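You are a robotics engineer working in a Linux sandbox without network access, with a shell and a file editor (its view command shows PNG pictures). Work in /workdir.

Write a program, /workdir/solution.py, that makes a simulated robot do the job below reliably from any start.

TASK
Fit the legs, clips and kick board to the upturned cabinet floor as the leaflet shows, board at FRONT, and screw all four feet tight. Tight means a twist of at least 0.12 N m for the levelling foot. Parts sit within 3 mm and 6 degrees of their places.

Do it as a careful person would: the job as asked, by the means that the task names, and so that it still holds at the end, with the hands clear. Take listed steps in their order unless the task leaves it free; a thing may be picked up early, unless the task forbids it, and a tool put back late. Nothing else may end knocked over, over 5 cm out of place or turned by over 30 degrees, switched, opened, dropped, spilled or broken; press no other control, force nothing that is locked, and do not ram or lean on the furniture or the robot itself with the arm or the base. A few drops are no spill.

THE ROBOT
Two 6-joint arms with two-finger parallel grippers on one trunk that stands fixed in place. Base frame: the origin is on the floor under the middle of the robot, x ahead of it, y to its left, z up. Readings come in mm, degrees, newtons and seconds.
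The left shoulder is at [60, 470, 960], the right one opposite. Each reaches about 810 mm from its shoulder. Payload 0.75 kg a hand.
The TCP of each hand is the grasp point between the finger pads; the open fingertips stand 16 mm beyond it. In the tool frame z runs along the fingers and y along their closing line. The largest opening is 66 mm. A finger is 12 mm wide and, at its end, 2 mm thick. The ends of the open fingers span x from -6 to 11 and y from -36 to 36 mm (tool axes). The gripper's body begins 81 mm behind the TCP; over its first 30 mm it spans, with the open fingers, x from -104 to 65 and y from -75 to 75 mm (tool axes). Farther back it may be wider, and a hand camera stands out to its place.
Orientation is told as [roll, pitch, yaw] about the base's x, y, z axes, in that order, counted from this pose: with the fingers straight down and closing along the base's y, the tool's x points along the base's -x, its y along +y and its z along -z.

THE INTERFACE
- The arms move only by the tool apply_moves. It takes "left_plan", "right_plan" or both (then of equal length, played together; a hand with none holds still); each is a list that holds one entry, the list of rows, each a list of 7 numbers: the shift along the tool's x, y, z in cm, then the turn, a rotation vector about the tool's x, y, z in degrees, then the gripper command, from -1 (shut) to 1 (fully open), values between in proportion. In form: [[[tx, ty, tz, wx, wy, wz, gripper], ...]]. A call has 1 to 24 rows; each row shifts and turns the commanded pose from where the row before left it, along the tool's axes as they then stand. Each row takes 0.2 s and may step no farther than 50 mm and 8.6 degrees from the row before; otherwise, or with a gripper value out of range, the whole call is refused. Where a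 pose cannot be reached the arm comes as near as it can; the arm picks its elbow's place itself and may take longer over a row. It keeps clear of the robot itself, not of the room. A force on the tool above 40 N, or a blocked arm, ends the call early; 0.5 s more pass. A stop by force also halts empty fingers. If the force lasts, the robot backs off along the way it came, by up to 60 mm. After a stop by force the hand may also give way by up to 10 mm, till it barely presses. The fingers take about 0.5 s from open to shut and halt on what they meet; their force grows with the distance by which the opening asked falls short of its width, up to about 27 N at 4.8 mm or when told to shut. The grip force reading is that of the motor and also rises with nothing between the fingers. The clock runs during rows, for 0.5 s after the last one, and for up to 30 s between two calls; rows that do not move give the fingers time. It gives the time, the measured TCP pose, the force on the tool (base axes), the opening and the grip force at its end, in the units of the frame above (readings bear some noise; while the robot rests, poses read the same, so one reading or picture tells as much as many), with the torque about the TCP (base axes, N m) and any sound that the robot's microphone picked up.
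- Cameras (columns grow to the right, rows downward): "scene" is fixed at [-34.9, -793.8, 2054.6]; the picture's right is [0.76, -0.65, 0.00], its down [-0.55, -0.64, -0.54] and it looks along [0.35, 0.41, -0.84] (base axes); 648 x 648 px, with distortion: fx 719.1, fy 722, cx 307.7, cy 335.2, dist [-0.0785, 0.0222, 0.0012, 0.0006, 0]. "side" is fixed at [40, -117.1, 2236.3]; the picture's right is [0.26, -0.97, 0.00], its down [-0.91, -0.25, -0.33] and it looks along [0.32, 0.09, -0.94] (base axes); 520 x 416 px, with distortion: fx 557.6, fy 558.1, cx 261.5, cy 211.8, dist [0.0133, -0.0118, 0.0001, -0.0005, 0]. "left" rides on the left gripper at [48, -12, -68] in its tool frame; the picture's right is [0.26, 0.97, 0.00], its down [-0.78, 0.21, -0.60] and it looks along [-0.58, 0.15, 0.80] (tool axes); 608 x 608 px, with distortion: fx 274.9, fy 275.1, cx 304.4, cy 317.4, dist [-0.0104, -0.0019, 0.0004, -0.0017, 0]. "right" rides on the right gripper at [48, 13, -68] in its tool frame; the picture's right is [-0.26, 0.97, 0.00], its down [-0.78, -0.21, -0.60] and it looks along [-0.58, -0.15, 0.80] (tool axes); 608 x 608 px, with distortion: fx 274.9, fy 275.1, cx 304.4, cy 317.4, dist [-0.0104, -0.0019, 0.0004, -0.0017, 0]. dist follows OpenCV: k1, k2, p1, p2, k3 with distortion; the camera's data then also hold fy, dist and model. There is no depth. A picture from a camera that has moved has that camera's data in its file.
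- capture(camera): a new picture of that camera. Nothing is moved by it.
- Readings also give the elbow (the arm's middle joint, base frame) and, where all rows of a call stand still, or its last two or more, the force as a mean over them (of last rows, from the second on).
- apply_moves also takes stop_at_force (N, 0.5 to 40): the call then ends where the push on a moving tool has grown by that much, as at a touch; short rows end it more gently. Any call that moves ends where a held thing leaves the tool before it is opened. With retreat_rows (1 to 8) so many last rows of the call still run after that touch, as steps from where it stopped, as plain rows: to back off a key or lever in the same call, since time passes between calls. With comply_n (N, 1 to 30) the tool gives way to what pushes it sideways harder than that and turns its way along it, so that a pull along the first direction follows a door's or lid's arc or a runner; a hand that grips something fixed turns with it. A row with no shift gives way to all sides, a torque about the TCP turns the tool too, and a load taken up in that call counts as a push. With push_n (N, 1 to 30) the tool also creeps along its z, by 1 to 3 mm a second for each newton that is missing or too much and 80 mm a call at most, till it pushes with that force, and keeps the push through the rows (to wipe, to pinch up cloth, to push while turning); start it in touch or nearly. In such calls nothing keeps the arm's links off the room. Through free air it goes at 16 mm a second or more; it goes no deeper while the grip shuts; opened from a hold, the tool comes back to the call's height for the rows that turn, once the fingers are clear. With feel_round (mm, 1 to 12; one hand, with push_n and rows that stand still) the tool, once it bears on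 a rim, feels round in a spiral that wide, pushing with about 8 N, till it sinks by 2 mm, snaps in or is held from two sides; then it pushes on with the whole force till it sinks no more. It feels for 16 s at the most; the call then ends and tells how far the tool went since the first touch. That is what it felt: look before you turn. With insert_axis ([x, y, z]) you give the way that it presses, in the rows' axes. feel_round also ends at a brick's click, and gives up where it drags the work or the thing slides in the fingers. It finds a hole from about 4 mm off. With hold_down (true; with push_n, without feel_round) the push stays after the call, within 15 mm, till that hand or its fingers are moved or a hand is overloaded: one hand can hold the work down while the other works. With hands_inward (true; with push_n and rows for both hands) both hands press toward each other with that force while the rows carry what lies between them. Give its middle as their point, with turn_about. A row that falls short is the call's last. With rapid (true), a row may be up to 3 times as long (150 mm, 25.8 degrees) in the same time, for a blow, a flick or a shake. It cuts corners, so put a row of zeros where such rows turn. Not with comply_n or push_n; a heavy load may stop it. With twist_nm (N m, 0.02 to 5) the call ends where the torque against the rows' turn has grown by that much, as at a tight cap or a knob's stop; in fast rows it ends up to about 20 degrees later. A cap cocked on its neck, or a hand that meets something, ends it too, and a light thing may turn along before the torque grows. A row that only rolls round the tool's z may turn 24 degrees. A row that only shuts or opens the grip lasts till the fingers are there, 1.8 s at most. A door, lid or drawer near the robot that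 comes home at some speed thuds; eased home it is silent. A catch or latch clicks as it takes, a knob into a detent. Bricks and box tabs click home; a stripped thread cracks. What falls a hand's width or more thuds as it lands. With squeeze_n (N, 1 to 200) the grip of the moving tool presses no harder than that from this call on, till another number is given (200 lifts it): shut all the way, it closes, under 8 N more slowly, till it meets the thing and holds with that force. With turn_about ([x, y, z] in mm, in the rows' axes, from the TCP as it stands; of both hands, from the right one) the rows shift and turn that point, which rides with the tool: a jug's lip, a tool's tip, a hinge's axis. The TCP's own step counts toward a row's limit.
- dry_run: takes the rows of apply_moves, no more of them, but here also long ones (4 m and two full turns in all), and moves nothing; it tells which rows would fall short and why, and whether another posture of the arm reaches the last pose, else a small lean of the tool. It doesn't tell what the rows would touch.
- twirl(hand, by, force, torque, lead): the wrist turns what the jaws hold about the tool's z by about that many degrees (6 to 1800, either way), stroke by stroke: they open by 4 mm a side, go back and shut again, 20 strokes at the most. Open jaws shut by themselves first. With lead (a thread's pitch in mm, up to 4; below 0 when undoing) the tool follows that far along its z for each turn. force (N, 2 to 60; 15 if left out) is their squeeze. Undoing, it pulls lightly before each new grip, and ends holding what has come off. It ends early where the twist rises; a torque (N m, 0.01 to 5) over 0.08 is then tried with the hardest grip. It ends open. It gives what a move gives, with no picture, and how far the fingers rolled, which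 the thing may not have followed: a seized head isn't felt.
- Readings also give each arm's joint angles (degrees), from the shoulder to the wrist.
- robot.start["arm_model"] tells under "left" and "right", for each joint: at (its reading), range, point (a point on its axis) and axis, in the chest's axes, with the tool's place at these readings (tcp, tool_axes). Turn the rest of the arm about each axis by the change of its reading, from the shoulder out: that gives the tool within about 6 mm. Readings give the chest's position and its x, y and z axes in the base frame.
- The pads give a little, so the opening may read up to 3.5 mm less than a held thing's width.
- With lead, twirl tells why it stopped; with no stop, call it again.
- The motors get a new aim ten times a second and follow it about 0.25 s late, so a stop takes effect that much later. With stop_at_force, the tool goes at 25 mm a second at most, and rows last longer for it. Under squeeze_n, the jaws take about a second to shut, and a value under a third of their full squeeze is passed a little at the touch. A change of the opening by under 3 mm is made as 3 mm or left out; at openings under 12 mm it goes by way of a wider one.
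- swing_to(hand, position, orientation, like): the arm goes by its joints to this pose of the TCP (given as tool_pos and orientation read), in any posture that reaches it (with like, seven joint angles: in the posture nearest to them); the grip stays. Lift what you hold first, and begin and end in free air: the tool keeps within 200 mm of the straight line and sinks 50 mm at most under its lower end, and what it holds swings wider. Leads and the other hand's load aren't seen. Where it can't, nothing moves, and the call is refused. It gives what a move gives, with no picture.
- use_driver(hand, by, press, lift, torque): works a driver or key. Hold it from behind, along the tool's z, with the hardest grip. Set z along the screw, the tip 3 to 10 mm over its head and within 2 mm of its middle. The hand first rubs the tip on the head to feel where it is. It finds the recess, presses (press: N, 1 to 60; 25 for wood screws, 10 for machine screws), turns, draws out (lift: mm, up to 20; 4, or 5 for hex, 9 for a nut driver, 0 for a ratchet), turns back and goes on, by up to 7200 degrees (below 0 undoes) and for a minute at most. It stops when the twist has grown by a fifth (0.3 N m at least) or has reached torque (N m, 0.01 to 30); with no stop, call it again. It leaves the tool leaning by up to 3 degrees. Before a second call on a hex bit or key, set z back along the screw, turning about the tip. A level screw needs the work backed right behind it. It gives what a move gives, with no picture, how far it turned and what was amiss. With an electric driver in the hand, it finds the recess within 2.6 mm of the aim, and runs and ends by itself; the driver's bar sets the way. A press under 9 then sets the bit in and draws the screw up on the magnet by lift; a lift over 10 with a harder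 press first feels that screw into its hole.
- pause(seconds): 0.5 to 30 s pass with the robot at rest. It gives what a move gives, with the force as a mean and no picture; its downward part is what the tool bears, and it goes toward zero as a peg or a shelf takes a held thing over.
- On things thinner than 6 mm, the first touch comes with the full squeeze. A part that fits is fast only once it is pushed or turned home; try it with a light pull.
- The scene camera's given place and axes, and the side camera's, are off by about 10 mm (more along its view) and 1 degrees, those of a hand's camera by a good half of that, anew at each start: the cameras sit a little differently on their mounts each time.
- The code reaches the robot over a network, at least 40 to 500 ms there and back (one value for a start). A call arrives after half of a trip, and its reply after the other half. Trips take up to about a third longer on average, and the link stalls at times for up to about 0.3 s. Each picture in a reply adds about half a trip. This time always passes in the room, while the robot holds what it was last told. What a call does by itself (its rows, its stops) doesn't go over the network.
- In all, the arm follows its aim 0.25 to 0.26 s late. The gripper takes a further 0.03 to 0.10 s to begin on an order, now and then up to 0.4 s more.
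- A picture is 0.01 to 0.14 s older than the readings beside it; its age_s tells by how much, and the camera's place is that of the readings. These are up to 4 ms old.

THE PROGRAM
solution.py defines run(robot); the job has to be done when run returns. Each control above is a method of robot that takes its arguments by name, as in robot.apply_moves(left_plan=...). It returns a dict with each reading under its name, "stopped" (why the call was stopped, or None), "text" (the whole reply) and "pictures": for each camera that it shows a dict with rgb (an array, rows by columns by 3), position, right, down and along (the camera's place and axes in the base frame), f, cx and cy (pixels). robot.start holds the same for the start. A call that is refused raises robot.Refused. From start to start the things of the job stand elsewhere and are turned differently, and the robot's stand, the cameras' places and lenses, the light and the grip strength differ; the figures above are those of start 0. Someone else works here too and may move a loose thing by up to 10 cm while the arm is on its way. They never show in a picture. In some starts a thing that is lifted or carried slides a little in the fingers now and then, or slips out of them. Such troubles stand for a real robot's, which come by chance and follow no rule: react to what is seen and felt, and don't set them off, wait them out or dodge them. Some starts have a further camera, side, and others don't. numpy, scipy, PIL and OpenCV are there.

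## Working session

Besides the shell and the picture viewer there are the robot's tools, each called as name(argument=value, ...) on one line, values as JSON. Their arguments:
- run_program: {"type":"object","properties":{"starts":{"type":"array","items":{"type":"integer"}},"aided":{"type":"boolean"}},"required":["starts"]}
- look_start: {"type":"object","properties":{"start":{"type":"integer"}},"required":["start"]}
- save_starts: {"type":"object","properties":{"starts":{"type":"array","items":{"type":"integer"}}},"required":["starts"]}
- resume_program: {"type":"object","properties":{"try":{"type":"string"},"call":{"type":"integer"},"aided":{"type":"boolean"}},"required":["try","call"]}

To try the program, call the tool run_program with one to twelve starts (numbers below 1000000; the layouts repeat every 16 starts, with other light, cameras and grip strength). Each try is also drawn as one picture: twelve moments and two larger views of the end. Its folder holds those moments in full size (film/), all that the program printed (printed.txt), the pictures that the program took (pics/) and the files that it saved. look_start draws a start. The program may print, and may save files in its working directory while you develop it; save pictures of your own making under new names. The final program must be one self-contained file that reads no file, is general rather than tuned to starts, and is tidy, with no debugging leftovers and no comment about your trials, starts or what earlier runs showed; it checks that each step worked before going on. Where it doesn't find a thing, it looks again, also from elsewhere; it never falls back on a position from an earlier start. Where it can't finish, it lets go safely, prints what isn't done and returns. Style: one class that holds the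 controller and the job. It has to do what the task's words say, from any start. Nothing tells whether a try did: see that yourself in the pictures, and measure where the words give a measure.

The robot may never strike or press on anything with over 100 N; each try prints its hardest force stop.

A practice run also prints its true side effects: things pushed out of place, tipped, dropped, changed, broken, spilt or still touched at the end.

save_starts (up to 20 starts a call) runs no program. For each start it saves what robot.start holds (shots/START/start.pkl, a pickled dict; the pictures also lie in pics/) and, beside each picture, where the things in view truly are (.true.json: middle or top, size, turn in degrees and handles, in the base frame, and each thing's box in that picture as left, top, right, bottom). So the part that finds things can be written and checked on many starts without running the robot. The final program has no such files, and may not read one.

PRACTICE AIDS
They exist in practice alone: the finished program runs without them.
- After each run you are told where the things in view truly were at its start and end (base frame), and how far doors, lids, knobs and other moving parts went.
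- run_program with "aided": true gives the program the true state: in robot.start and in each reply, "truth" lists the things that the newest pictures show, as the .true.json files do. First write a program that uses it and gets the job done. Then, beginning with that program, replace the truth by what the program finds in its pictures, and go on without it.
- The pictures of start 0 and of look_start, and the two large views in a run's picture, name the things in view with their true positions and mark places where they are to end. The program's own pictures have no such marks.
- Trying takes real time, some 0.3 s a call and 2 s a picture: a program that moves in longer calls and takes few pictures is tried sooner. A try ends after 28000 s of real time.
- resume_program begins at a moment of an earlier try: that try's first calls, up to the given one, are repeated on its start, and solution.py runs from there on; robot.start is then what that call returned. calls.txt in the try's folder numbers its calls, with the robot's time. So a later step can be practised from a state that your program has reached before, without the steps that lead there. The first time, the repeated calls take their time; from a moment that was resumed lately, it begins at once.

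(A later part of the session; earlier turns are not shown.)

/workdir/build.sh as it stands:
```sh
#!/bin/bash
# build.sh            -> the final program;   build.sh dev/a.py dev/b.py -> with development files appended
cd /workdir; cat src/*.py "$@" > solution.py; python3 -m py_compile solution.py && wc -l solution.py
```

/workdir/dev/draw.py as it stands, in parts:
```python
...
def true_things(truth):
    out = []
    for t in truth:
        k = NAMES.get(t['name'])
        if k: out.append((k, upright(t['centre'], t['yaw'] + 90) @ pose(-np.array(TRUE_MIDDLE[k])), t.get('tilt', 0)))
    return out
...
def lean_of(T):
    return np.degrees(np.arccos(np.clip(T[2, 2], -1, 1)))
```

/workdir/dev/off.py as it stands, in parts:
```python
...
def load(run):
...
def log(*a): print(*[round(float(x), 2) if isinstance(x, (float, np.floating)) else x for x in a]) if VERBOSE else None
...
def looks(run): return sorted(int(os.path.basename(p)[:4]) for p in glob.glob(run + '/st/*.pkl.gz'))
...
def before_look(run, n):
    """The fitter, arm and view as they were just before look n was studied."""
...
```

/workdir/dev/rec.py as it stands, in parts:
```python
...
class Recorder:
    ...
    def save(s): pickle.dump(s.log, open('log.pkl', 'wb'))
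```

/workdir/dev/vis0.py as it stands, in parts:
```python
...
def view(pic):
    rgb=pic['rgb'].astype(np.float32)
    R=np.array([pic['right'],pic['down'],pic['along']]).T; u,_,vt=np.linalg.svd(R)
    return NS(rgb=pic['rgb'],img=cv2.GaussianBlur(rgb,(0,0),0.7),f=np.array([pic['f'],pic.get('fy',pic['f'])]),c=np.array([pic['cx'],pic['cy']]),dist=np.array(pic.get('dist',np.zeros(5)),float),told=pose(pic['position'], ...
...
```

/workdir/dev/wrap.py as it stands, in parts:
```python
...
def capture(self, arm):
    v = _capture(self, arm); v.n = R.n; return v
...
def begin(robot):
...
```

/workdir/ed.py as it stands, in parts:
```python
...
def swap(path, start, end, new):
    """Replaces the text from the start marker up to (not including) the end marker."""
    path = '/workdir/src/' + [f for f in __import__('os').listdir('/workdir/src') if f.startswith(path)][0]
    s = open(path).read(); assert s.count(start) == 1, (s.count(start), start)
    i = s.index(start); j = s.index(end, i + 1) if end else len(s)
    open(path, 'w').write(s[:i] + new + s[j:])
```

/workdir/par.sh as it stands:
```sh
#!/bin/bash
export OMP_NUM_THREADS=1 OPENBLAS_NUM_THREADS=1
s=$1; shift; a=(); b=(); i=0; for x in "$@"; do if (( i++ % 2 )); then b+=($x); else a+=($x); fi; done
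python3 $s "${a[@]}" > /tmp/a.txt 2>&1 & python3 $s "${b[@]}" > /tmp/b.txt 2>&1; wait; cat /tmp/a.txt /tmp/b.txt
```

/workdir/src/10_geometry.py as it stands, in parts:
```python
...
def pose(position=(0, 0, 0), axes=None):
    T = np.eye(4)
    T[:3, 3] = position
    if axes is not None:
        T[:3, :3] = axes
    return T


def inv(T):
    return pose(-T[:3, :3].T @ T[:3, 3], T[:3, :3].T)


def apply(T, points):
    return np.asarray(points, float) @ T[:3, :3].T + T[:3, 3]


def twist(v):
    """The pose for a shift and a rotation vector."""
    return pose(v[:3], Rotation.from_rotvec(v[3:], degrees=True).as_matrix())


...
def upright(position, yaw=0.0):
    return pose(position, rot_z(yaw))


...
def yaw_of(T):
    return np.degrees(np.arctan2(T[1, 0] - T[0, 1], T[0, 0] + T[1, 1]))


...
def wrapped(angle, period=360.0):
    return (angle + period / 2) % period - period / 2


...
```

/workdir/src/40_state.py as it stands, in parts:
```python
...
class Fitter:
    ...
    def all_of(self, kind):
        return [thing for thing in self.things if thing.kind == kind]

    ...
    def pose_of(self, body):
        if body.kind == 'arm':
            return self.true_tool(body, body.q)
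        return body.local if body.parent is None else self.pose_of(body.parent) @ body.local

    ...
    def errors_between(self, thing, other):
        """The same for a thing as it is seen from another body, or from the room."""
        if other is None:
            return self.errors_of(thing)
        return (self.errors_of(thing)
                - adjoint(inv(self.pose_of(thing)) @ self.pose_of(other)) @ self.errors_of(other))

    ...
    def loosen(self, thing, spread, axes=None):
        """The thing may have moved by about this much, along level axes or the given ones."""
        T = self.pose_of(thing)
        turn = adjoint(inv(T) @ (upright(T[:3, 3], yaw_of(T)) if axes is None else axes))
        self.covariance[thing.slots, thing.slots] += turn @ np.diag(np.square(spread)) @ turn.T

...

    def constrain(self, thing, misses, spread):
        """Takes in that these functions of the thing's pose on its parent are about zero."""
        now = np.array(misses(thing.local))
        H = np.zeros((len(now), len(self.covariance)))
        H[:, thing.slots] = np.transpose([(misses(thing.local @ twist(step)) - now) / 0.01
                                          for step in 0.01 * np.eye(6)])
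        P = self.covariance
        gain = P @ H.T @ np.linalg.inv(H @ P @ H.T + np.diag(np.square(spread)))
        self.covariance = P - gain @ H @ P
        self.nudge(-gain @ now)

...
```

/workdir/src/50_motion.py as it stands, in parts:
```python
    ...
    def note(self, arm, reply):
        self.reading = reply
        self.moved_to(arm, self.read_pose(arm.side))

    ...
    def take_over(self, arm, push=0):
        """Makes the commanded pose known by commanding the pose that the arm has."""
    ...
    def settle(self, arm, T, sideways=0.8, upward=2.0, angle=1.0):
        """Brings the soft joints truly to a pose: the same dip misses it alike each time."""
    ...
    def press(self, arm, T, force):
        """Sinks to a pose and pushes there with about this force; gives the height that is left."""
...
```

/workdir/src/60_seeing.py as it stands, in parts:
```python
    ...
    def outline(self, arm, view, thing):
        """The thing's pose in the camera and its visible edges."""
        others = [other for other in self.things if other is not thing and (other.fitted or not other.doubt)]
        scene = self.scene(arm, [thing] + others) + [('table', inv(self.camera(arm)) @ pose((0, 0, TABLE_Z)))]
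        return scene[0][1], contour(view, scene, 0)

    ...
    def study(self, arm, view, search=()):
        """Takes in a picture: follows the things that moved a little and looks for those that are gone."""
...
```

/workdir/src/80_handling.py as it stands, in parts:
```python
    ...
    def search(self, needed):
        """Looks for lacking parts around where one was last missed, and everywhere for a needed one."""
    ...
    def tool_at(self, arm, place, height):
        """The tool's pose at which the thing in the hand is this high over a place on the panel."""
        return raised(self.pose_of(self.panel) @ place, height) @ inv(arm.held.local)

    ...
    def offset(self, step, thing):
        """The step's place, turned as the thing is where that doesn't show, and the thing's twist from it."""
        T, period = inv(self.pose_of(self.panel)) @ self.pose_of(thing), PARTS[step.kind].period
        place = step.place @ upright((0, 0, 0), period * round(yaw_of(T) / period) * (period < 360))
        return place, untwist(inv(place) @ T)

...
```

```bash
cd /workdir && cat > dev/s9.py <<'EOF'
"""belief error of the held leg before each press, against the truth, and how the press ended"""
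exec(open('/workdir/dev/off.py').read())
import re
for run in sys.argv[1:]:
    try: lines=open(run+'/debug.txt').read().split('\n')
    except FileNotFoundError: continue
    if any('resumed' in l for l in lines): continue
    L=pickle.load(open(run+'/log.pkl','rb')); ns=looks(run)
    cur=None
    for l in lines:
        m=re.search(r'CHECKPOINT held_(\w+)_leg',l)
        if m: cur=m[1]; look=None; continue
        if not cur: continue
        if '  look' in l: look=int(l.split()[2]); first=True
        m=re.search(r'settle \[ *(\S+) +(\S+) +(\S+) *\]',l)
        if m: st=m.groups()
        m=re.search(r'pressed \[ *(\S+) +(\S+) +(\S+) *\]',l)
        if m and look and first:
            first=False
            nxt=[n for n in ns if n>look]
            tt=true_things(L[look]['reply'].get('truth') or []); P=[T for k,T,_ in tt if k=='panel']
            if not P or not nxt: continue
            try: f,arm,view=before_look(run,look)
            except Exception as e: continue
            f.study(arm,view,view.search)
            if not arm.held: continue
            B=inv(f.pose_of(f.panel))@f.pose_of(arm.held)
            legs=[(inv(P[0])@T,tl) for k,T,tl in tt if k=='leg']
            if not legs: continue
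            T,tl=min(legs,key=lambda U:np.linalg.norm(U[0][:3,3]-B[:3,3]))
            e=apply(B,(0,0,43))-apply(T,(0,0,43))
            print(run[-12:],look,cur,arm.side,'left %.1f'%float(m[2]),'err xy %.1f %.1f'%tuple(e[:2]),'yaw %.1f'%wrapped(yaw_of(B)-yaw_of(T),90),'tilt',tl,'btilt %.1f'%lean_of(B),'settled',st[0],st[2],'handtilt %.0f'%np.degrees(np.arccos(-f.pose_of(arm)[2,2])),'z %.0f'%inv(arm.held.local)[2,3],flush=True)
        if 'CHECKPOINT' in l or 'SETBACK' in l: cur=None
EOF
time ./par.sh dev/s9.py runs/033_start* runs/027_start* > /tmp/s9.txt; sort -k6 -n -r /tmp/s9.txt | head -150
```

```text
33_start1005 90 rear_left left left 11.8 err xy 1.2 -0.5 yaw 3.1 tilt 1 btilt 1.7 settled 0.32 0.32 handtilt 38 z 51
33_start1005 70 rear_left left left 8.4 err xy 1.1 -1.5 yaw 2.1 tilt 0 btilt 1.5 settled 1.49 0.21 handtilt 36 z 52
027_start109 71 rear_left left left 8.4 err xy 1.0 -0.8 yaw 3.0 tilt 0 btilt 1.7 settled 0.52 0.17 handtilt 35 z 49
33_start1005 125 rear_left left left 8.2 err xy 0.8 -1.0 yaw 3.4 tilt 0 btilt 1.3 settled 0.35 0.09 handtilt 38 z 55
33_start1005 99 rear_left left left 8.1 err xy 1.3 -0.7 yaw 3.6 tilt 4 btilt 1.5 settled 0.2 0.08 handtilt 40 z 55
33_start1025 65 rear_left left left 7.7 err xy 0.6 0.2 yaw -0.1 tilt 1 btilt 1.1 settled 0.68 0.34 handtilt 38 z 47
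33_start1004 115 rear_right right left 7.7 err xy 1.1 1.1 yaw -2.9 tilt 1 btilt 0.6 settled 0.46 0.34 handtilt 37 z 48
33_start1005 63 rear_left left left 7.5 err xy 1.3 -1.1 yaw 2.8 tilt 3 btilt 0.1 settled 0.45 0.16 handtilt 36 z 50
027_start109 82 rear_left left left 7.3 err xy 1.9 -1.5 yaw 3.1 tilt 2 btilt 0.3 settled 0.08 0.37 handtilt 37 z 49
33_start1006 131 rear_right right left 7.2 err xy -0.3 -1.3 yaw -4.9 tilt 1 btilt 1.3 settled 1.09 0.33 handtilt 43 z 48
33_start1025 74 rear_left left left 7.1 err xy 0.7 0.3 yaw 0.2 tilt 4 btilt 0.3 settled 0.44 0.18 handtilt 39 z 47
33_start1011 141 front_left left left 6.9 err xy 0.0 -0.3 yaw 4.9 tilt 3 btilt 3.1 settled 0.2 0.25 handtilt 36 z 50
33_start1004 133 rear_right right left 6.8 err xy 1.0 0.5 yaw -3.8 tilt 3 btilt 2.4 settled 0.37 0.19 handtilt 38 z 48
027_start115 132 front_left left left 6.6 err xy -2.1 -0.3 yaw 5.9 tilt 6 btilt 2.3 settled 0.26 0.26 handtilt 36 z 47
33_start1005 81 rear_left left left 6.5 err xy 1.4 -0.5 yaw 3.1 tilt 2 btilt 0.2 settled 0.78 0.15 handtilt 37 z 52
027_start115 123 front_left left left 6.3 err xy -1.4 -0.5 yaw 5.0 tilt 1 btilt 0.4 settled 0.42 0.15 handtilt 36 z 47
33_start1004 251 front_left right left 6.2 err xy 1.5 1.8 yaw 0.2 tilt 2 btilt 0.5 settled 0.93 0.2 handtilt 42 z 50
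33_start1005 107 rear_left left left 6.1 err xy 1.7 -0.8 yaw 3.9 tilt 4 btilt 1.6 settled 0.38 0.13 handtilt 39 z 55
027_start109 90 rear_left left left 5.9 err xy 1.3 -1.6 yaw 3.3 tilt 4 btilt 2.6 settled 0.47 0.26 handtilt 37 z 50
027_start109 65 rear_left left left 5.9 err xy 1.8 -1.2 yaw 2.2 tilt 2 btilt 0.3 settled 0.51 0.34 handtilt 35 z 49
33_start1005 115 rear_left left left 5.8 err xy 1.2 -1.2 yaw 3.8 tilt 0 btilt 1.0 settled 0.82 0.27 handtilt 37 z 55
33_start1015 148 front_right right left 5.7 err xy 0.6 -0.7 yaw 0.9 tilt 0 btilt 0.2 settled 0.98 0.42 handtilt 35 z 49
33_start1016 96 rear_right right left 5.6 err xy -0.2 0.7 yaw 0.4 tilt 0 btilt 0.3 settled 0.97 0.31 handtilt 40 z 49
33_start1006 114 rear_right right left 5.6 err xy 0.2 -0.3 yaw 0.1 tilt 0 btilt 0.5 settled 0.48 0.37 handtilt 40 z 47
33_start1004 122 rear_right right left 5.6 err xy 1.1 0.6 yaw -2.8 tilt 3 btilt 0.7 settled 1.06 0.47 handtilt 38 z 48
33_start1011 131 front_left left left 5.5 err xy 0.6 -0.0 yaw 4.1 tilt 1 btilt 0.9 settled 0.72 0.29 handtilt 35 z 50
33_start1006 120 rear_right right left 5.5 err xy -0.0 -0.6 yaw -5.1 tilt 2 btilt 2.3 settled 1.27 0.41 handtilt 41 z 47
33_start1001 43 rear_left left left 5.5 err xy 0.2 -0.4 yaw 0.2 tilt 0 btilt 0.5 settled 0.33 0.14 handtilt 36 z 49
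027_start114 145 front_right right left 5.5 err xy -1.7 0.6 yaw -0.9 tilt 1 btilt 0.6 settled 1.78 0.12 handtilt 41 z 49
027_start107 153 front_right right left 5.4 err xy 0.9 0.1 yaw 1.1 tilt 1 btilt 0.2 settled 0.45 0.14 handtilt 41 z 48
027_start109 98 rear_left left left 5.2 err xy 2.0 -1.1 yaw 3.9 tilt 4 btilt 3.1 settled 0.35 0.11 handtilt 40 z 50
33_start1011 178 front_right right left 5.1 err xy 1.2 -0.3 yaw -0.1 tilt 0 btilt 0.7 settled 0.46 0.67 handtilt 35 z 49
33_start1009 47 rear_left left left 5.0 err xy -0.1 -0.6 yaw 0.0 tilt 1 btilt 0.4 settled 0.25 0.18 handtilt 36 z 50
027_start114 64 rear_left left left 5.0 err xy 0.8 -0.4 yaw 1.0 tilt 0 btilt 0.2 settled 0.5 0.19 handtilt 41 z 48
027_start101 129 front_right right left 5.0 err xy -0.1 -0.2 yaw 0.2 tilt 1 btilt 0.2 settled 0.51 0.09 handtilt 41 z 48
33_start1025 44 rear_left left left 4.9 err xy 0.4 0.3 yaw 2.9 tilt 1 btilt 0.3 settled 0.58 0.21 handtilt 36 z 48
33_start1013 121 front_right right left 4.9 err xy 0.5 -0.6 yaw 1.0 tilt 1 btilt 0.2 settled 0.29 0.26 handtilt 37 z 58
33_start1004 99 rear_right right left 4.9 err xy 0.3 1.1 yaw 0.1 tilt 1 btilt 0.4 settled 0.54 0.21 handtilt 35 z 48
027_start108 67 rear_left left left 4.9 err xy -0.9 1.4 yaw 0.1 tilt 1 btilt 0.1 settled 0.36 0.36 handtilt 41 z 50
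33_start1025 58 rear_left left left 4.8 err xy 0.6 -0.1 yaw 3.2 tilt 1 btilt 1.9 settled 0.2 0.2 handtilt 36 z 48
33_start1014 116 front_left right left 4.8 err xy -0.3 -0.4 yaw 4.2 tilt 2 btilt 0.1 settled 0.35 0.22 handtilt 39 z 50
33_start1004 106 rear_right right left 4.8 err xy 1.3 1.4 yaw -2.7 tilt 1 btilt 1.0 settled 0.44 0.16 handtilt 36 z 48
33_start1025 52 rear_left left left 4.7 err xy 1.5 0.2 yaw 2.9 tilt 1 btilt 1.2 settled 0.4 0.34 handtilt 36 z 48
33_start1014 63 rear_left left left 4.7 err xy 0.1 1.0 yaw 1.3 tilt 1 btilt 0.2 settled 0.3 0.33 handtilt 36 z 48
33_start1002 45 rear_left left left 4.7 err xy 1.0 -0.7 yaw -1.9 tilt 1 btilt 0.5 settled 1.13 0.17 handtilt 55 z 48
027_start116 149 front_right right left 4.5 err xy 0.4 0.5 yaw 0.0 tilt 1 btilt 0.4 settled 0.19 0.23 handtilt 37 z 48
027_start114 92 rear_right right left 4.5 err xy 2.8 0.6 yaw -0.1 tilt 1 btilt 0.4 settled 1.14 0.2 handtilt 41 z 48
027_start111 95 rear_right right left 4.4 err xy 0.4 0.5 yaw 2.6 tilt 1 btilt 0.2 settled 0.14 0.39 handtilt 36 z 49
33_start1006 141 rear_right right left 4.3 err xy -0.1 -0.6 yaw -4.9 tilt 1 btilt 1.2 settled 0.31 0.37 handtilt 45 z 47
33_start1004 139 rear_right right left 4.3 err xy -0.4 0.4 yaw -3.8 tilt 3 btilt 2.3 settled 0.81 0.21 handtilt 40 z 48
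027_start101 102 front_left right left 4.3 err xy -0.0 -0.2 yaw -0.0 tilt 0 btilt 0.3 settled 0.81 0.33 handtilt 55 z 49
027_start107 69 rear_left left left 4.2 err xy 1.1 -1.9 yaw 0.2 tilt 0 btilt 0.1 settled 1.28 0.16 handtilt 35 z 49
33_start1002 76 rear_right right left 4.0 err xy 0.4 -1.1 yaw 0.9 tilt 1 btilt 0.3 settled 0.53 0.29 handtilt 44 z 51
33_start1014 90 rear_right right left 3.9 err xy 1.3 1.4 yaw -4.9 tilt 1 btilt 0.3 settled 0.6 0.28 handtilt 40 z 48
33_start1004 148 rear_right right left 3.9 err xy 0.6 0.4 yaw -3.7 tilt 1 btilt 0.5 settled 0.15 0.2 handtilt 42 z 49
027_start113 42 rear_left left left 3.5 err xy 0.6 -0.2 yaw -0.0 tilt 0 btilt 0.3 settled 0.45 0.15 handtilt 40 z 48
33_start1025 150 front_left left left 3.4 err xy 0.4 1.1 yaw 1.3 tilt 1 btilt 0.5 settled 0.31 0.12 handtilt 56 z 49
33_start1014 148 front_right right left 3.4 err xy -0.4 1.9 yaw 1.2 tilt 0 btilt 0.6 settled 1.12 0.17 handtilt 39 z 49
027_start111 106 rear_right right left 3.3 err xy 1.0 0.1 yaw 3.0 tilt 4 btilt 2.4 settled 0.21 0.31 handtilt 37 z 50
33_start1014 123 front_left right left 3.0 err xy 1.0 1.4 yaw 2.8 tilt 1 btilt 0.5 settled 0.47 0.26 handtilt 39 z 52
027_start115 142 front_left left left 2.6 err xy -3.4 -0.2 yaw 7.0 tilt 9 btilt 1.8 settled 0.36 0.15 handtilt 38 z 48
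027_start113 120 front_right right left 0.8 err xy -1.1 0.8 yaw 0.2 tilt 1 btilt 0.5 settled 0.38 0.15 handtilt 39 z 49
027_start116 69 rear_left left left 0.7 err xy 1.4 -1.1 yaw 0.0 tilt 0 btilt 0.4 settled 0.51 0.28 handtilt 35 z 50
33_start1011 151 front_left left left 0.0 err xy -0.8 -0.1 yaw 5.1 tilt 6 btilt 3.9 settled 0.24 0.26 handtilt 39 z 50
33_start1015 121 front_left right left -0.1 err xy -0.2 0.9 yaw -0.2 tilt 1 btilt 0.2 settled 0.2 0.14 handtilt 45 z 53
027_start109 131 rear_right right left -0.2 err xy -0.6 -0.3 yaw -0.1 tilt 1 btilt 0.5 settled 0.66 0.32 handtilt 34 z 50
33_start1006 86 rear_left left left -0.5 err xy 0.5 -0.7 yaw -0.8 tilt 0 btilt 0.4 settled 0.45 0.18 handtilt 54 z 81
027_start115 172 front_right right left -0.6 err xy 0.5 0.6 yaw -0.1 tilt 1 btilt 0.2 settled 0.39 0.28 handtilt 36 z 48
027_start112 127 front_right right left -0.6 err xy 0.1 1.4 yaw -0.1 tilt 0 btilt 0.2 settled 1.29 0.08 handtilt 34 z 48
027_start103 122 front_left right left -0.6 err xy -0.0 0.1 yaw -0.1 tilt 1 btilt 0.3 settled 0.15 0.09 handtilt 45 z 51
027_start126 149 front_right right left -0.7 err xy 0.6 0.5 yaw -0.8 tilt 0 btilt 0.0 settled 0.76 0.19 handtilt 35 z 48
027_start116 95 rear_right right left -0.7 err xy 0.6 0.1 yaw -0.1 tilt 1 btilt 0.1 settled 0.34 0.23 handtilt 35 z 50
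027_start101 43 rear_left left left -0.7 err xy 0.7 -0.9 yaw 0.4 tilt 0 btilt 0.2 settled 0.57 0.41 handtilt 46 z 49
027_start126 121 front_left right left -0.8 err xy 1.5 0.7 yaw 0.1 tilt 0 btilt 0.0 settled 0.41 0.26 handtilt 45 z 48
027_start115 74 rear_right right left -0.9 err xy 1.5 1.1 yaw 0.2 tilt 0 btilt 0.5 settled 0.78 0.34 handtilt 55 z 50
33_start1006 203 front_right right left -1.0 err xy 0.0 0.5 yaw -0.9 tilt 1 btilt 0.2 settled 0.54 0.15 handtilt 36 z 48
027_start112 100 front_left right left -1.0 err xy 1.5 1.3 yaw -0.7 tilt 0 btilt 0.3 settled 0.53 0.12 handtilt 45 z 48
027_start103 149 front_right right left -1.0 err xy 1.1 -0.2 yaw 1.1 tilt 1 btilt 0.4 settled 0.02 0.4 handtilt 36 z 47
33_start1015 93 rear_right right left -1.1 err xy 1.4 1.2 yaw 0.8 tilt 0 btilt 0.4 settled 0.45 0.41 handtilt 45 z 49
33_start1005 251 front_right right left -1.1 err xy -0.7 1.1 yaw -0.1 tilt 1 btilt 0.7 settled 0.6 0.47 handtilt 41 z 50
33_start1001 97 front_left right left -1.1 err xy 1.5 0.6 yaw -0.0 tilt 0 btilt 0.2 settled 0.5 0.08 handtilt 40 z 49
33_start1016 151 front_right right left -1.4 err xy 1.2 -0.3 yaw 0.3 tilt 0 btilt 0.1 settled 0.37 0.19 handtilt 40 z 50
027_start107 129 front_left right left -1.4 err xy -0.5 0.1 yaw 0.2 tilt 0 btilt 0.3 settled 0.38 0.39 handtilt 40 z 49
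33_start1015 65 rear_left left left -1.7 err xy -1.3 0.9 yaw 1.1 tilt 0 btilt 0.3 settled 0.31 0.15 handtilt 36 z 49
33_start1009 75 rear_right right left -1.7 err xy -1.1 -0.3 yaw -0.8 tilt 0 btilt 0.1 settled 0.85 0.37 handtilt 55 z 82
33_start1009 105 front_left left left -1.8 err xy -0.0 0.5 yaw -0.7 tilt 0 btilt 0.3 settled 0.43 0.2 handtilt 55 z 49
33_start1005 195 rear_right right left -1.8 err xy 0.1 0.0 yaw -0.9 tilt 1 btilt 0.4 settled 0.61 0.2 handtilt 35 z 48
33_start1004 292 front_right right left -1.8 err xy 0.1 1.6 yaw 1.1 tilt 3 btilt 0.2 settled 0.57 0.25 handtilt 37 z 48
33_start1025 82 rear_left left left -1.9 err xy 1.9 0.8 yaw 0.7 tilt 6 btilt 2.1 settled 0.8 0.14 handtilt 39 z 47
33_start1025 115 rear_right right left -1.9 err xy -0.1 0.7 yaw 0.0 tilt 0 btilt 0.3 settled 0.89 0.17 handtilt 61 z 50
33_start1005 165 rear_left left left -1.9 err xy 1.6 -0.7 yaw 0.3 tilt 0 btilt 0.1 settled 1.06 0.22 handtilt 40 z 50
33_start1013 43 rear_left left left -2.0 err xy 0.1 -1.3 yaw 0.0 tilt 0 btilt 0.2 settled 0.6 0.24 handtilt 44 z 47
027_start114 122 front_left right left -2.0 err xy 1.6 0.4 yaw -0.8 tilt 0 btilt 0.9 settled 0.41 0.88 handtilt 45 z 50
027_start112 47 rear_left left left -2.0 err xy 1.2 -0.6 yaw -0.8 tilt 1 btilt 0.4 settled 0.4 0.13 handtilt 61 z 50
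027_start103 94 rear_right right left -2.0 err xy 2.0 0.7 yaw 1.0 tilt 1 btilt 0.1 settled 0.97 0.15 handtilt 46 z 49
027_start101 71 rear_right right left -2.0 err xy 1.3 0.9 yaw 0.0 tilt 1 btilt 0.2 settled 0.96 0.46 handtilt 45 z 49
027_start109 184 front_right right left -2.1 err xy -0.9 -0.1 yaw 0.2 tilt 1 btilt 0.5 settled 0.59 0.34 handtilt 40 z 47
33_start1016 67 rear_left left left -2.2 err xy -0.0 0.1 yaw 0.2 tilt 1 btilt 0.5 settled 0.21 0.11 handtilt 46 z 49
33_start1005 222 front_left right left -2.2 err xy 1.5 1.0 yaw -0.9 tilt 1 btilt 0.2 settled 0.14 0.36 handtilt 39 z 50
33_start1002 110 front_left right left -2.2 err xy 0.6 0.4 yaw 0.3 tilt 1 btilt 0.8 settled 0.36 0.08 handtilt 54 z 49
027_start126 95 rear_right right left -2.2 err xy -0.4 -1.5 yaw 0.0 tilt 0 btilt 0.3 settled 0.12 0.07 handtilt 40 z 48
027_start116 121 front_left right left -2.2 err xy 0.9 0.6 yaw -0.1 tilt 0 btilt 0.2 settled 0.42 0.25 handtilt 45 z 50
027_start113 96 front_left left left -2.2 err xy 0.5 0.2 yaw -0.8 tilt 0 btilt 0.5 settled 0.32 0.51 handtilt 55 z 50
027_start112 76 rear_right right left -2.2 err xy -0.2 0.2 yaw -0.7 tilt 0 btilt 0.4 settled 0.3 0.49 handtilt 39 z 48
027_start111 69 rear_left left left -2.2 err xy -0.2 -0.1 yaw 0.2 tilt 1 btilt 0.4 settled 0.22 0.3 handtilt 36 z 48
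027_start109 158 front_left right left -2.2 err xy 0.6 0.8 yaw -0.3 tilt 0 btilt 0.3 settled 0.23 0.34 handtilt 40 z 49
33_start1025 178 front_right right left -2.4 err xy -0.2 1.2 yaw -0.3 tilt 0 btilt 0.2 settled 0.21 0.33 handtilt 35 z 49
33_start1009 137 front_right right left -2.5 err xy -0.7 1.0 yaw -0.6 tilt 1 btilt 0.4 settled 0.4 0.14 handtilt 41 z 49
33_start1001 122 front_right right left -2.6 err xy -0.6 0.4 yaw -0.2 tilt 0 btilt 0.3 settled 0.46 0.28 handtilt 35 z 49
027_start111 172 front_right right left -2.6 err xy 1.4 0.1 yaw 0.1 tilt 0 btilt 0.2 settled 0.92 0.26 handtilt 35 z 50
33_start1004 262 front_left right left -2.7 err xy 1.4 2.1 yaw 0.1 tilt 2 btilt 0.6 settled 0.39 0.18 handtilt 42 z 50
33_start1004 222 rear_right right left -2.7 err xy -0.3 -0.6 yaw -0.8 tilt 1 btilt 0.2 settled 0.8 0.28 handtilt 47 z 85
33_start1006 173 front_left right left -2.8 err xy 1.0 1.2 yaw -0.1 tilt 0 btilt 0.2 settled 0.4 0.24 handtilt 45 z 51
33_start1004 67 rear_left left left -2.9 err xy -0.4 0.8 yaw 0.2 tilt 1 btilt 0.3 settled 1.14 0.38 handtilt 41 z 49
027_start108 144 front_right right left -3.4 err xy -0.7 1.1 yaw -0.7 tilt 0 btilt 0.6 settled 0.46 0.2 handtilt 35 z 48
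33_start1013 68 rear_right right left -3.5 err xy 0.6 0.4 yaw -0.1 tilt 1 btilt 0.2 settled 0.47 0.26 handtilt 40 z 50
027_start115 41 rear_left left left -3.7 err xy 0.3 0.6 yaw 0.3 tilt 0 btilt 0.1 settled 0.95 0.09 handtilt 45 z 50
027_start103 67 rear_left left left -3.8 err xy -1.5 -0.0 yaw 0.2 tilt 0 btilt 0.6 settled 0.26 0.28 handtilt 35 z 48
027_start108 120 front_left right left -3.9 err xy 0.9 1.2 yaw 0.2 tilt 0 btilt 0.2 settled 0.29 0.32 handtilt 45 z 50
33_start1002 139 front_right right left -4.0 err xy -0.7 1.1 yaw -0.8 tilt 1 btilt 0.4 settled 0.26 0.43 handtilt 36 z 54
027_start126 64 rear_left left left -4.0 err xy 0.2 -0.7 yaw -0.1 tilt 0 btilt 0.5 settled 0.51 0.28 handtilt 55 z 83
027_start107 104 rear_right right left -4.2 err xy 1.1 0.8 yaw 1.0 tilt 1 btilt 0.4 settled 0.57 0.43 handtilt 41 z 47
33_start1001 73 rear_right right left -4.3 err xy -0.3 -1.1 yaw -0.2 tilt 0 btilt 0.3 settled 0.36 0.38 handtilt 46 z 50
027_start108 96 rear_right right left -4.3 err xy 0.1 0.5 yaw 0.3 tilt 0 btilt 0.4 settled 0.41 0.5 handtilt 40 z 49
027_start111 138 front_left right left -4.4 err xy -1.2 -0.4 yaw 0.8 tilt 0 btilt 0.1 settled 1.32 0.51 handtilt 40 z 49
33_start1016 128 front_left right left -4.7 err xy 0.1 -0.2 yaw 0.4 tilt 1 btilt 0.3 settled 0.38 0.55 handtilt 56 z 50
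33_start1011 78 rear_right right left -4.7 err xy 1.3 -0.0 yaw -0.4 tilt 0 btilt 0.5 settled 0.77 0.38 handtilt 55 z 61
33_start1013 95 front_left right left -5.3 err xy 0.4 -0.2 yaw 0.2 tilt 0 btilt 0.6 settled 0.45 0.17 handtilt 55 z 50
33_start1011 46 rear_left left left -6.3 err xy -0.3 -0.0 yaw 0.9 tilt 0 btilt 0.4 settled 0.85 0.04 handtilt 45 z 50
027_start113 68 rear_right right left -7.0 err xy -1.9 -0.2 yaw -0.9 tilt 1 btilt 0.2 settled 0.56 0.12 handtilt 55 z 83
real	1m47.933s
user	3m25.795s
sys	0m2.120s
```

```bash
cd /workdir; grep -n "SPINS *=" -A2 src/*.py; cat > dev/s10.py <<'EOF'
"""s10.py RUN:from:to ... : yaw belief error of the leg nearest to the hand, look by look"""
exec(open('/workdir/dev/off.py').read())
for a in sys.argv[1:]:
    run,n0,n1=a.split(':'); L=pickle.load(open(run+'/log.pkl','rb')); print(run)
    for n in looks(run):
        if not int(n0)<=n<=int(n1): continue
        tt=true_things(L[n]['reply'].get('truth') or []); P=[T for k,T,_ in tt if k=='panel']
        f,arm,view=before_look(run,n)
        leg=arm.held or min(f.all_of('leg'),key=lambda t:np.linalg.norm(f.pose_of(t)[:3,3]-f.pose_of(arm)[:3,3]))
        y0=yaw_of(f.pose_of(leg)); f.study(arm,view,view.search); B=f.pose_of(leg)
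        legs=[(T,tl) for k,T,tl in tt if k=='leg']
        if not legs: continue
        T,tl=min(legs,key=lambda U:np.linalg.norm(U[0][:3,3]-B[:3,3]))
        E=f.errors_between(leg,arm); sd=np.sqrt(np.diag(E@f.covariance@E.T))[5]
        U,o=f.outline(arm,view,leg); sp=(o.points[:,2]<15.9).sum()
        print(' ',n,arm.side,'H' if arm.held else ' ','z %.0f'%(B[2,3]-750),'true yaw %.0f'%yaw_of(T),'tilt',tl,'err before %.1f after %.1f'%(wrapped(y0-yaw_of(T),90),wrapped(yaw_of(B)-yaw_of(T),90)),'sd %.1f'%sd,'spigot pts',sp,'panel err %.1f'%wrapped(yaw_of(f.pose_of(f.panel))-yaw_of(P[0])) if P else '',flush=True)
EOF
./par.sh dev/s10.py runs/033_start1005:18:75 runs/033_start1011:85:145 runs/033_start1025:15:55 runs/027_start109:20:72 runs/027_start115:80:135 runs/033_start1014:70:120 runs/033_start1006:97:135
```

```text
src/32_seeds.py:47:SPINS = dict(board=(0, 180), leg=range(0, 90, 5), clip=range(0, 360, 8))
src/32_seeds.py-48-
src/32_seeds.py-49-
runs/033_start1005
Traceback (most recent call last):
  File "/workdir/dev/s10.py", line 9, in <module>
    leg=arm.held or min(f.all_of('leg'),key=lambda t:np.linalg.norm(f.pose_of(t)[:3,3]-f.pose_of(arm)[:3,3]))
                    ~~~^^^^^^^^^^^^^^^^^^^^^^^^^^^^^^^^^^^^^^^^^^^^^^^^^^^^^^^^^^^^^^^^^^^^^^^^^^^^^^^^^^^^^^
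ValueError: min() iterable argument is empty
runs/033_start1011
  89 right   z 22 true yaw 92 tilt 0 err before -0.4 after -0.5 sd 1.6 spigot pts 0 panel err -0.2
  91 right   z -0 true yaw -18 tilt 0 err before -0.1 after -0.2 sd 1.6 spigot pts 0 panel err -0.2
  95 right   z 0 true yaw -18 tilt 0 err before -0.2 after -0.3 sd 0.7 spigot pts 15 panel err -0.1
  101 right H z 11 true yaw -18 tilt 0 err before -0.4 after -0.1 sd 0.6 spigot pts 17 panel err -0.1
  103 right H z 119 true yaw 32 tilt 1 err before 0.2 after 0.2 sd 0.5 spigot pts 17 panel err -0.1
  105 right H z 37 true yaw 32 tilt 0 err before 0.1 after 0.3 sd 0.4 spigot pts 17 panel err -0.1
  111 right   z 18 true yaw 32 tilt 0 err before 0.0 after 0.2 sd 0.8 spigot pts 3 panel err -0.1
  114 left   z 18 true yaw 32 tilt 0 err before 0.2 after 0.2 sd 0.8 spigot pts 0 panel err -0.1
  120 left   z 18 true yaw 32 tilt 0 err before 0.2 after 0.2 sd 0.6 spigot pts 17 panel err -0.1
  125 left H z 33 true yaw 32 tilt 1 err before 0.3 after 0.2 sd 0.7 spigot pts 17 panel err -0.2
  127 left H z 123 true yaw 91 tilt 1 err before 0.8 after 0.7 sd 0.5 spigot pts 17 panel err -0.2
  129 left H z 58 true yaw 87 tilt 1 err before 4.7 after 4.6 sd 0.5 spigot pts 2 panel err -0.1
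  131 left H z 48 true yaw 88 tilt 1 err before 4.1 after 4.0 sd 0.5 spigot pts 3 panel err -0.1
  141 left H z 47 true yaw 87 tilt 3 err before 4.9 after 4.8 sd 0.6 spigot pts 3 panel err -0.1
runs/027_start109
  20 right   z 0 true yaw 29 tilt 0 err before -29.0 after -28.7 sd 4.0 spigot pts 0 panel err 1.3
  22 right   z -0 true yaw 5 tilt 0 err before -1.8 after -1.9 sd 3.0 spigot pts 0 panel err 1.3
  24 right   z -0 true yaw 5 tilt 0 err before -3.0 after -0.9 sd 2.2 spigot pts 10 panel err 1.3
  26 right   z -0 true yaw 29 tilt 0 err before -2.7 after -2.8 sd 2.1 spigot pts 0 panel err 1.3
  30 right   z 0 true yaw 29 tilt 0 err before -2.8 after -0.0 sd 0.8 spigot pts 12 panel err 1.3
  37 right H z 14 true yaw 28 tilt 1 err before 0.9 after 1.2 sd 0.8 spigot pts 16 panel err 1.3
  39 right H z 119 true yaw 57 tilt 0 err before 1.0 after 1.0 sd 0.6 spigot pts 16 panel err 1.3
  41 right H z 39 true yaw 57 tilt 0 err before 1.1 after 1.0 sd 0.5 spigot pts 16 panel err 1.3
  47 right   z 18 true yaw 57 tilt 0 err before 1.4 after 1.2 sd 1.0 spigot pts 5 panel err 1.4
  50 left   z 18 true yaw 57 tilt 0 err before 1.2 after 1.1 sd 1.0 spigot pts 0 panel err 1.3
  54 left   z 18 true yaw 57 tilt 0 err before 1.1 after 1.1 sd 0.7 spigot pts 18 panel err 1.3
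  59 left H z 30 true yaw 57 tilt 0 err before 1.0 after 0.8 sd 0.7 spigot pts 18 panel err 1.3
  61 left H z 119 true yaw 84 tilt 2 err before 4.1 after 3.6 sd 0.6 spigot pts 18 panel err 1.3
  63 left H z 58 true yaw 85 tilt 2 err before 3.4 after 3.4 sd 0.6 spigot pts 5 panel err 1.3
  65 left H z 43 true yaw 85 tilt 2 err before 3.4 after 3.4 sd 0.6 spigot pts 2 panel err 1.3
  71 left H z 43 true yaw 84 tilt 0 err before 4.2 after 4.2 sd 0.6 spigot pts 1 panel err 1.2
runs/033_start1014
  72 left   z 22 true yaw 95 tilt 0 err before -0.1 after -0.1 sd 1.6 spigot pts 0 panel err -0.2
  75 right   z 0 true yaw 0 tilt 0 err before 0.2 after 0.1 sd 0.5 spigot pts 4 panel err -0.1
  79 right   z -0 true yaw 0 tilt 0 err before 0.1 after 0.0 sd 0.4 spigot pts 21 panel err -0.1
  84 right H z 10 true yaw 0 tilt 0 err before 0.1 after 0.0 sd 0.6 spigot pts 23 panel err -0.1
  86 right H z 125 true yaw 5 tilt 1 err before 0.1 after 0.1 sd 0.5 spigot pts 23 panel err -0.1
  88 right H z 57 true yaw 10 tilt 1 err before -5.0 after -4.9 sd 0.4 spigot pts 12 panel err -0.1
  90 right H z 45 true yaw 10 tilt 1 err before -5.1 after -5.0 sd 0.4 spigot pts 5 panel err -0.1
  97 right   z 15 true yaw 5 tilt 0 err before -0.2 after -0.4 sd 1.6 spigot pts 0 panel err -0.3
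  99 right   z 0 true yaw -21 tilt 0 err before 1.1 after 1.1 sd 0.5 spigot pts 2 panel err -0.4
  103 right   z 0 true yaw -21 tilt 0 err before 1.1 after 0.9 sd 0.4 spigot pts 20 panel err -0.4
  110 right H z 13 true yaw -21 tilt 0 err before 1.0 after 0.4 sd 0.7 spigot pts 22 panel err -0.5
  112 right H z 120 true yaw 2 tilt 4 err before 2.6 after 2.9 sd 0.6 spigot pts 21 panel err -0.5
  114 right H z 58 true yaw 1 tilt 3 err before 3.5 after 3.6 sd 0.5 spigot pts 11 panel err -0.5
  116 right H z 45 true yaw 1 tilt 2 err before 3.6 after 3.7 sd 0.5 spigot pts 3 panel err -0.4
```

```bash
cd /workdir && cat > dev/s11.py <<'EOF'
"""yaw error of a held leg after the high look, with an added error and a loosened prior"""
exec(open('/workdir/dev/off.py').read())
import re
SD=float(os.environ.get('SD',3))
for run in sys.argv[1:]:
    try: lines=open(run+'/debug.txt').read().split('\n')
    except FileNotFoundError: continue
    if any('resumed' in l for l in lines): continue
    L=pickle.load(open(run+'/log.pkl','rb')); cur=None
    for l in lines:
        m=re.search(r'CHECKPOINT held_(\w+)_leg',l)
        if m: cur=m[1]; continue
        if cur and '  look' in l:
            n=int(l.split()[2]); out=[]
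            tt=true_things(L[n]['reply'].get('truth') or []); P=[T for k,T,_ in tt if k=='panel']
            for add,sd in ((0,0),(0,SD),(4.5,SD),(-4.5,SD)):
                f,arm,view=before_look(run,n); leg=arm.held
                if not P or not leg: break
                leg.local=leg.local@upright((0,0,0),add); f.loosen(leg,(0,0,0,0,0,sd),f.pose_of(leg))
                f.study(arm,view,view.search); B=f.pose_of(leg)
                T,tl=min([(T,tl) for k,T,tl in tt if k=='leg'],key=lambda U:np.linalg.norm(U[0][:3,3]-B[:3,3]))
                out.append(wrapped(yaw_of(B)-yaw_of(T)-yaw_of(f.pose_of(f.panel))+yaw_of(P[0]),90))
            if out:
                U,o=f.outline(arm,view,leg)
                print(run[-12:],n,cur,arm.side,'tilt %.0f'%np.degrees(np.arccos(-f.pose_of(arm)[2,2])),'pts',(o.points[:,2]<15.9).sum(),' '.join('%.1f'%v for v in out),flush=True)
            cur=None
EOF
time ./par.sh dev/s11.py runs/033_start* runs/027_start10* > /tmp/s11.txt; python3 - <<'EOF'
import numpy as np
R=[l.split() for l in open('/tmp/s11.txt') if 'pts' in l]
A=np.array([[float(x) for x in r[-4:]] for r in R]); print(len(A)); print('rms',np.sqrt((A**2).mean(0)).round(2),'n>2',(abs(A)>2).sum(0))
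for r,a in zip(R,A):
    if abs(a).max()>2: print(' '.join(r))
EOF
```

```text
71
rms [0.86 0.58 1.17 0.8 ] n>2 [3 1 5 1]
33_start1004 182 rear_right right tilt 41 pts 20 0.9 1.8 2.3 1.0
33_start1006 82 rear_left left tilt 54 pts 0 0.0 0.0 4.5 -4.5
33_start1014 112 front_left right tilt 40 pts 20 3.4 2.4 5.1 1.1
33_start1016 124 front_left right tilt 56 pts 27 1.1 1.3 2.2 0.6
027_start109 61 rear_left left tilt 36 pts 18 2.3 0.5 1.3 0.1
33_start1025 40 rear_left left tilt 35 pts 18 3.5 0.1 2.6 -0.4
real	5m48.357s
user	9m48.348s
sys	0m4.409s
```

```bash
cd /workdir && cat > /tmp/mk.py <<'EOF'
exec(open('/workdir/dev/off.py').read())
run,n=sys.argv[1],int(sys.argv[2])
f,arm,view=before_look(run,n); f.study(arm,view,view.search)
d={k:v for k,v in f.__dict__.items() if k!='robot'}
pickle.dump((n,d),open(f'{run}/cp_{n:04d}_bed.pkl','wb')); print(type(arm))
EOF
python3 /tmp/mk.py runs/033_start1004 148; echo /workdir/runs/033_start1004/cp_0148_bed.pkl > resume.txt; sed -n 1,25p src/10_geometry.py
cat > dev/jam.py <<'EOF'

def run(robot):
    f = begin(robot); arm = f.arms[1]; step = f.steps[1]; leg = arm.held
    def truth(tag):
        f.robot.capture(camera=arm.side); tt = true_things(R.truth); P = [(T, tl) for k, T, tl in tt if k == 'panel'][0]
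        T, tl = min([(T, tl) for k, T, tl in tt if k == 'leg'], key=lambda U: np.linalg.norm(U[0][:3, 3] - f.pose_of(leg)[:3, 3]))
        print(tag, 'leg', (inv(P[0]) @ T)[:3, 3], 'yaw', round(yaw_of(inv(P[0]) @ T)), 'tilt', tl, 'panel', P[0][:3, 3], round(yaw_of(P[0])), P[1], f.reading['right_force'])
    place = inv(f.pose_of(f.panel)) @ f.pose_of(leg); place = f.offset(step, leg)[0]
    aim = pose((0, 1.7, 0)) @ place
    f.settle(arm, f.tool_at(arm, aim, 21), 0.6, 2.5, 1); truth('settled')
    print(f.press(arm, f.tool_at(arm, aim, 8), 1)); truth('1 N')
    for force in (5, 13):
        print(f.press(arm, f.tool_at(arm, place, 0), force)); truth(f'{force} N')
    for turn in (1, -1, 2, -2):
        left = f.press(arm, f.tool_at(arm, place @ upright((0, 0, 0), 3.5 * turn), 0), 5); truth(f'turn {turn} left {left:.1f}')
        if left < 2.5: break
    R.save()
EOF
./build.sh dev/rec.py dev/wrap.py dev/jam.py
```

```text
<class 'types.SimpleNamespace'>
"""Fits legs, clips, kick board and levelling feet to an upturned cabinet floor.

The hand cameras match outlines of the parts to their pictures. One Kalman filter holds the
poses of all parts together with the errors of both arms, so every move is aimed by what was
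last seen. Lengths are in mm and angles in degrees; a pose is a 4 x 4 matrix.
"""
import re
from contextlib import suppress
from functools import partial
from types import SimpleNamespace as Record

import cv2
import numpy as np
from scipy.spatial.transform import Rotation


# ---------------------------------------------------------------- poses

def pose(position=(0, 0, 0), axes=None):
    T = np.eye(4)
    T[:3, 3] = position
    if axes is not None:
        T[:3, :3] = axes
    return T

2209 solution.py
```

resume_program(try="033_start1004", call=148, aided=true)

```text
start 1004: the program ran to its end; ended at 353 s after 12 calls; force stops 0; side effects: plinth leg1 is still touched; picture: runs/034_start1004/film.png
truly, at the start (base frame, mm): cabinet floor panel middle [537.0, -12.0, 769.0], turned -96.0 degrees; cabinet leg middle [393.0, -227.0, 793.0], turned -88.0 degrees; cabinet leg middle [410.0, -300.0, 793.0], turned -107.0 degrees; cabinet leg middle [507.0, -220.0, 793.0], turned -93.0 degrees; cabinet leg middle [488.0, -299.0, 793.0], turned -106.0 degrees; kick board clip middle [444.0, 298.0, 757.0], turned -76.0 degrees; kick board clip middle [629.0, 334.0, 757.0], turned -118.0 degrees; oak kick board middle [528.0, 196.0, 804.0], turned 177.0 degrees; levelling foot middle [597.0, -223.0, 768.0], turned -89.0 degrees; levelling foot middle [593.0, -322.0, 768.0], turned -92.0 degrees; levelling foot middle [671.0, -217.0, 768.0], turned -85.0 degrees; levelling foot middle [668.0, -313.0, 768.0], turned -111.0 degrees; board rest middle [528.0, 203.0, 763.0], turned 177.0 degrees
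truly, at the end (base frame, mm): cabinet floor panel middle [536.0, -13.0, 769.0], turned -96.0 degrees; cabinet leg middle [635.0, 82.0, 815.0], turned -6.0 degrees; cabinet leg middle [612.0, -128.0, 815.0], turned -94.0 degrees; cabinet leg middle [507.0, -220.0, 793.0], turned -93.0 degrees; cabinet leg middle [488.0, -299.0, 793.0], turned -106.0 degrees; kick board clip middle [444.0, 298.0, 757.0], turned -76.0 degrees; kick board clip middle [629.0, 334.0, 757.0], turned -118.0 degrees; oak kick board middle [528.0, 196.0, 804.0], turned 177.0 degrees; levelling foot middle [597.0, -223.0, 768.0], turned -89.0 degrees; levelling foot middle [593.0, -322.0, 768.0], turned -92.0 degrees; levelling foot middle [671.0, -217.0, 768.0], turned -85.0 degrees; levelling foot middle [668.0, -313.0, 768.0], turned -111.0 degrees; plinth leaflet middle [839.0, -31.0, 883.0], turned -95.0 degrees; bearing ring middle [430.0, 425.0, 754.0], turned -90.0 degrees; bearing ring middle [430.0, 510.0, 754.0], turned -90.0 degrees; board rest middle [528.0, 203.0, 763.0], turned 177.0 degrees
settled leg [  86.3  -103.55   44.  ] yaw 4 tilt 0 panel [537. -12. 750.] -6 0 [6.0, 4.1, -2.2]
4.015610841410762
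1 N leg [  87.4  -104.44   35.  ] yaw 4 tilt 0 panel [538. -12. 750.] -6 0 [-7.1, -4.7, 8.7]
11.221646496502217
5 N leg [  88.49 -105.33   34.  ] yaw 3 tilt 0 panel [538. -11. 750.] -6 0 [-2.0, 0.7, 19.7]
-2.0933670262771784
13 N leg [  87.5  -105.43   22.  ] yaw 1 tilt 1 panel [536. -13. 750.] -6 0 [12.1, 9.1, 21.3]
turn 1 left -2.1 leg [  87.6  -106.43   22.  ] yaw 2 tilt 1 panel [536. -13. 750.] -6 0 [11.4, 9.9, -4.4]
```

```bash
cd /workdir && python3 - <<'EOF'
s=open('dev/jam.py').read()
a=s.index("    aim = pose"); b=s.index("    for turn in")
s=s[:a]+"    f.note(arm, robot.start); f.take_over(arm, 5); truth('wedged')\n"+s[b:]
open('dev/jam2.py','w').write(s)
EOF
./build.sh dev/rec.py dev/wrap.py dev/jam2.py
```

```text
2205 solution.py
```

resume_program(try="033_start1004", call=152, aided=true)

```text
start 1004: the program ran to its end; ended at 354 s after 6 calls; force stops 0; side effects: plinth leg1 is still touched; picture: runs/035_start1004/film.png
truly, at the start (base frame, mm): cabinet floor panel middle [537.0, -12.0, 769.0], turned -96.0 degrees; cabinet leg middle [393.0, -227.0, 793.0], turned -88.0 degrees; cabinet leg middle [410.0, -300.0, 793.0], turned -107.0 degrees; cabinet leg middle [507.0, -220.0, 793.0], turned -93.0 degrees; cabinet leg middle [488.0, -299.0, 793.0], turned -106.0 degrees; kick board clip middle [444.0, 298.0, 757.0], turned -76.0 degrees; kick board clip middle [629.0, 334.0, 757.0], turned -118.0 degrees; oak kick board middle [528.0, 196.0, 804.0], turned 177.0 degrees; levelling foot middle [597.0, -223.0, 768.0], turned -89.0 degrees; levelling foot middle [593.0, -322.0, 768.0], turned -92.0 degrees; levelling foot middle [671.0, -217.0, 768.0], turned -85.0 degrees; levelling foot middle [668.0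, -313.0, 768.0], turned -111.0 degrees; board rest middle [528.0, 203.0, 763.0], turned 177.0 degrees
truly, at the end (base frame, mm): cabinet floor panel middle [537.0, -12.0, 769.0], turned -96.0 degrees; cabinet leg middle [636.0, 83.0, 815.0], turned -6.0 degrees; cabinet leg middle [615.0, -126.0, 816.0], turned -97.0 degrees; cabinet leg middle [507.0, -220.0, 793.0], turned -93.0 degrees; cabinet leg middle [488.0, -299.0, 793.0], turned -106.0 degrees; kick board clip middle [444.0, 298.0, 757.0], turned -76.0 degrees; kick board clip middle [629.0, 334.0, 757.0], turned -118.0 degrees; oak kick board middle [528.0, 196.0, 804.0], turned 177.0 degrees; levelling foot middle [597.0, -223.0, 768.0], turned -89.0 degrees; levelling foot middle [593.0, -322.0, 768.0], turned -92.0 degrees; levelling foot middle [671.0, -217.0, 768.0], turned -85.0 degrees; levelling foot middle [668.0, -313.0, 768.0], turned -111.0 degrees; plinth leaflet middle [839.0, -31.0, 883.0], turned -95.0 degrees; bearing ring middle [430.0, 425.0, 754.0], turned -90.0 degrees; bearing ring middle [430.0, 510.0, 754.0], turned -90.0 degrees; board rest middle [528.0, 203.0, 763.0], turned 177.0 degrees
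wedged leg [  89.49 -105.22   34.  ] yaw 2 tilt 2 panel [538. -12. 750.] -6 0 [2.6, 0.7, 4.5]
turn 1 left 10.7 leg [  92.37 -103.91   34.  ] yaw 5 tilt 6 panel [538. -12. 750.] -6 0 [2.9, 3.1, 14.1]
turn -1 left -0.5 leg [  89.49 -105.22   23.  ] yaw -1 tilt 3 panel [537. -12. 750.] -6 0 [-8.6, -8.2, 11.0]
```

```bash
cd /workdir && cat > /tmp/e.py <<'EOF'
from ed import *
swap('40', "    def constrain(self, thing, misses, spread):", "        P = self.covariance\n", '''    def constrain(self, thing, misses, spread, *others):
        """Takes in that these functions of the thing's pose on its parent, and of others' poses, are about zero."""
        poses = [body.local for body in (thing, *others)]
        now = np.array(misses(*poses))
        H = np.zeros((len(now), len(self.covariance)))
        for k, body in enumerate((thing, *others)):
            H[:, body.slots] = np.transpose([(misses(*poses[:k], poses[k] @ twist(step), *poses[k + 1:]) - now) / 0.01
                                             for step in 0.01 * np.eye(6)])
''')
EOF
cat ed.py; PYTHONPATH=/workdir python3 /tmp/e.py; grep -n "def constrain" -A18 src/40_state.py
```

```text
def edit(path, *pairs):
    path = '/workdir/src/' + [f for f in __import__('os').listdir('/workdir/src') if f.startswith(path)][0]
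    s = open(path).read()
    for a, b in zip(pairs[::2], pairs[1::2]):
        assert s.count(a) == 1, (path, s.count(a), a)
        s = s.replace(a, b)
    open(path, 'w').write(s)
def swap(path, start, end, new):
    """Replaces the text from the start marker up to (not including) the end marker."""
    path = '/workdir/src/' + [f for f in __import__('os').listdir('/workdir/src') if f.startswith(path)][0]
    s = open(path).read(); assert s.count(start) == 1, (s.count(start), start)
    i = s.index(start); j = s.index(end, i + 1) if end else len(s)
    open(path, 'w').write(s[:i] + new + s[j:])
196:    def constrain(self, thing, misses, spread, *others):
197-        """Takes in that these functions of the thing's pose on its parent, and of others' poses, are about zero."""
198-        poses = [body.local for body in (thing, *others)]
199-        now = np.array(misses(*poses))
200-        H = np.zeros((len(now), len(self.covariance)))
201-        for k, body in enumerate((thing, *others)):
202-            H[:, body.slots] = np.transpose([(misses(*poses[:k], poses[k] @ twist(step), *poses[k + 1:]) - now) / 0.01
203-                                             for step in 0.01 * np.eye(6)])
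204-        P = self.covariance
205-        gain = P @ H.T @ np.linalg.inv(H @ P @ H.T + np.diag(np.square(spread)))
206-        self.covariance = P - gain @ H @ P
207-        self.nudge(-gain @ now)
208-
209-    def lay(self, thing, T, spread=0.1):
210-        """Takes in that the thing rests at the height and tilt of this pose on its parent."""
211-        tilt = 0.002 if stands(T) else 0.03
212-        self.constrain(thing, lambda U: U[2] - T[2], (tilt, tilt, tilt, spread if stands(T) else 1.0))
213-
214-    def moved_to(self, arm, read):
```

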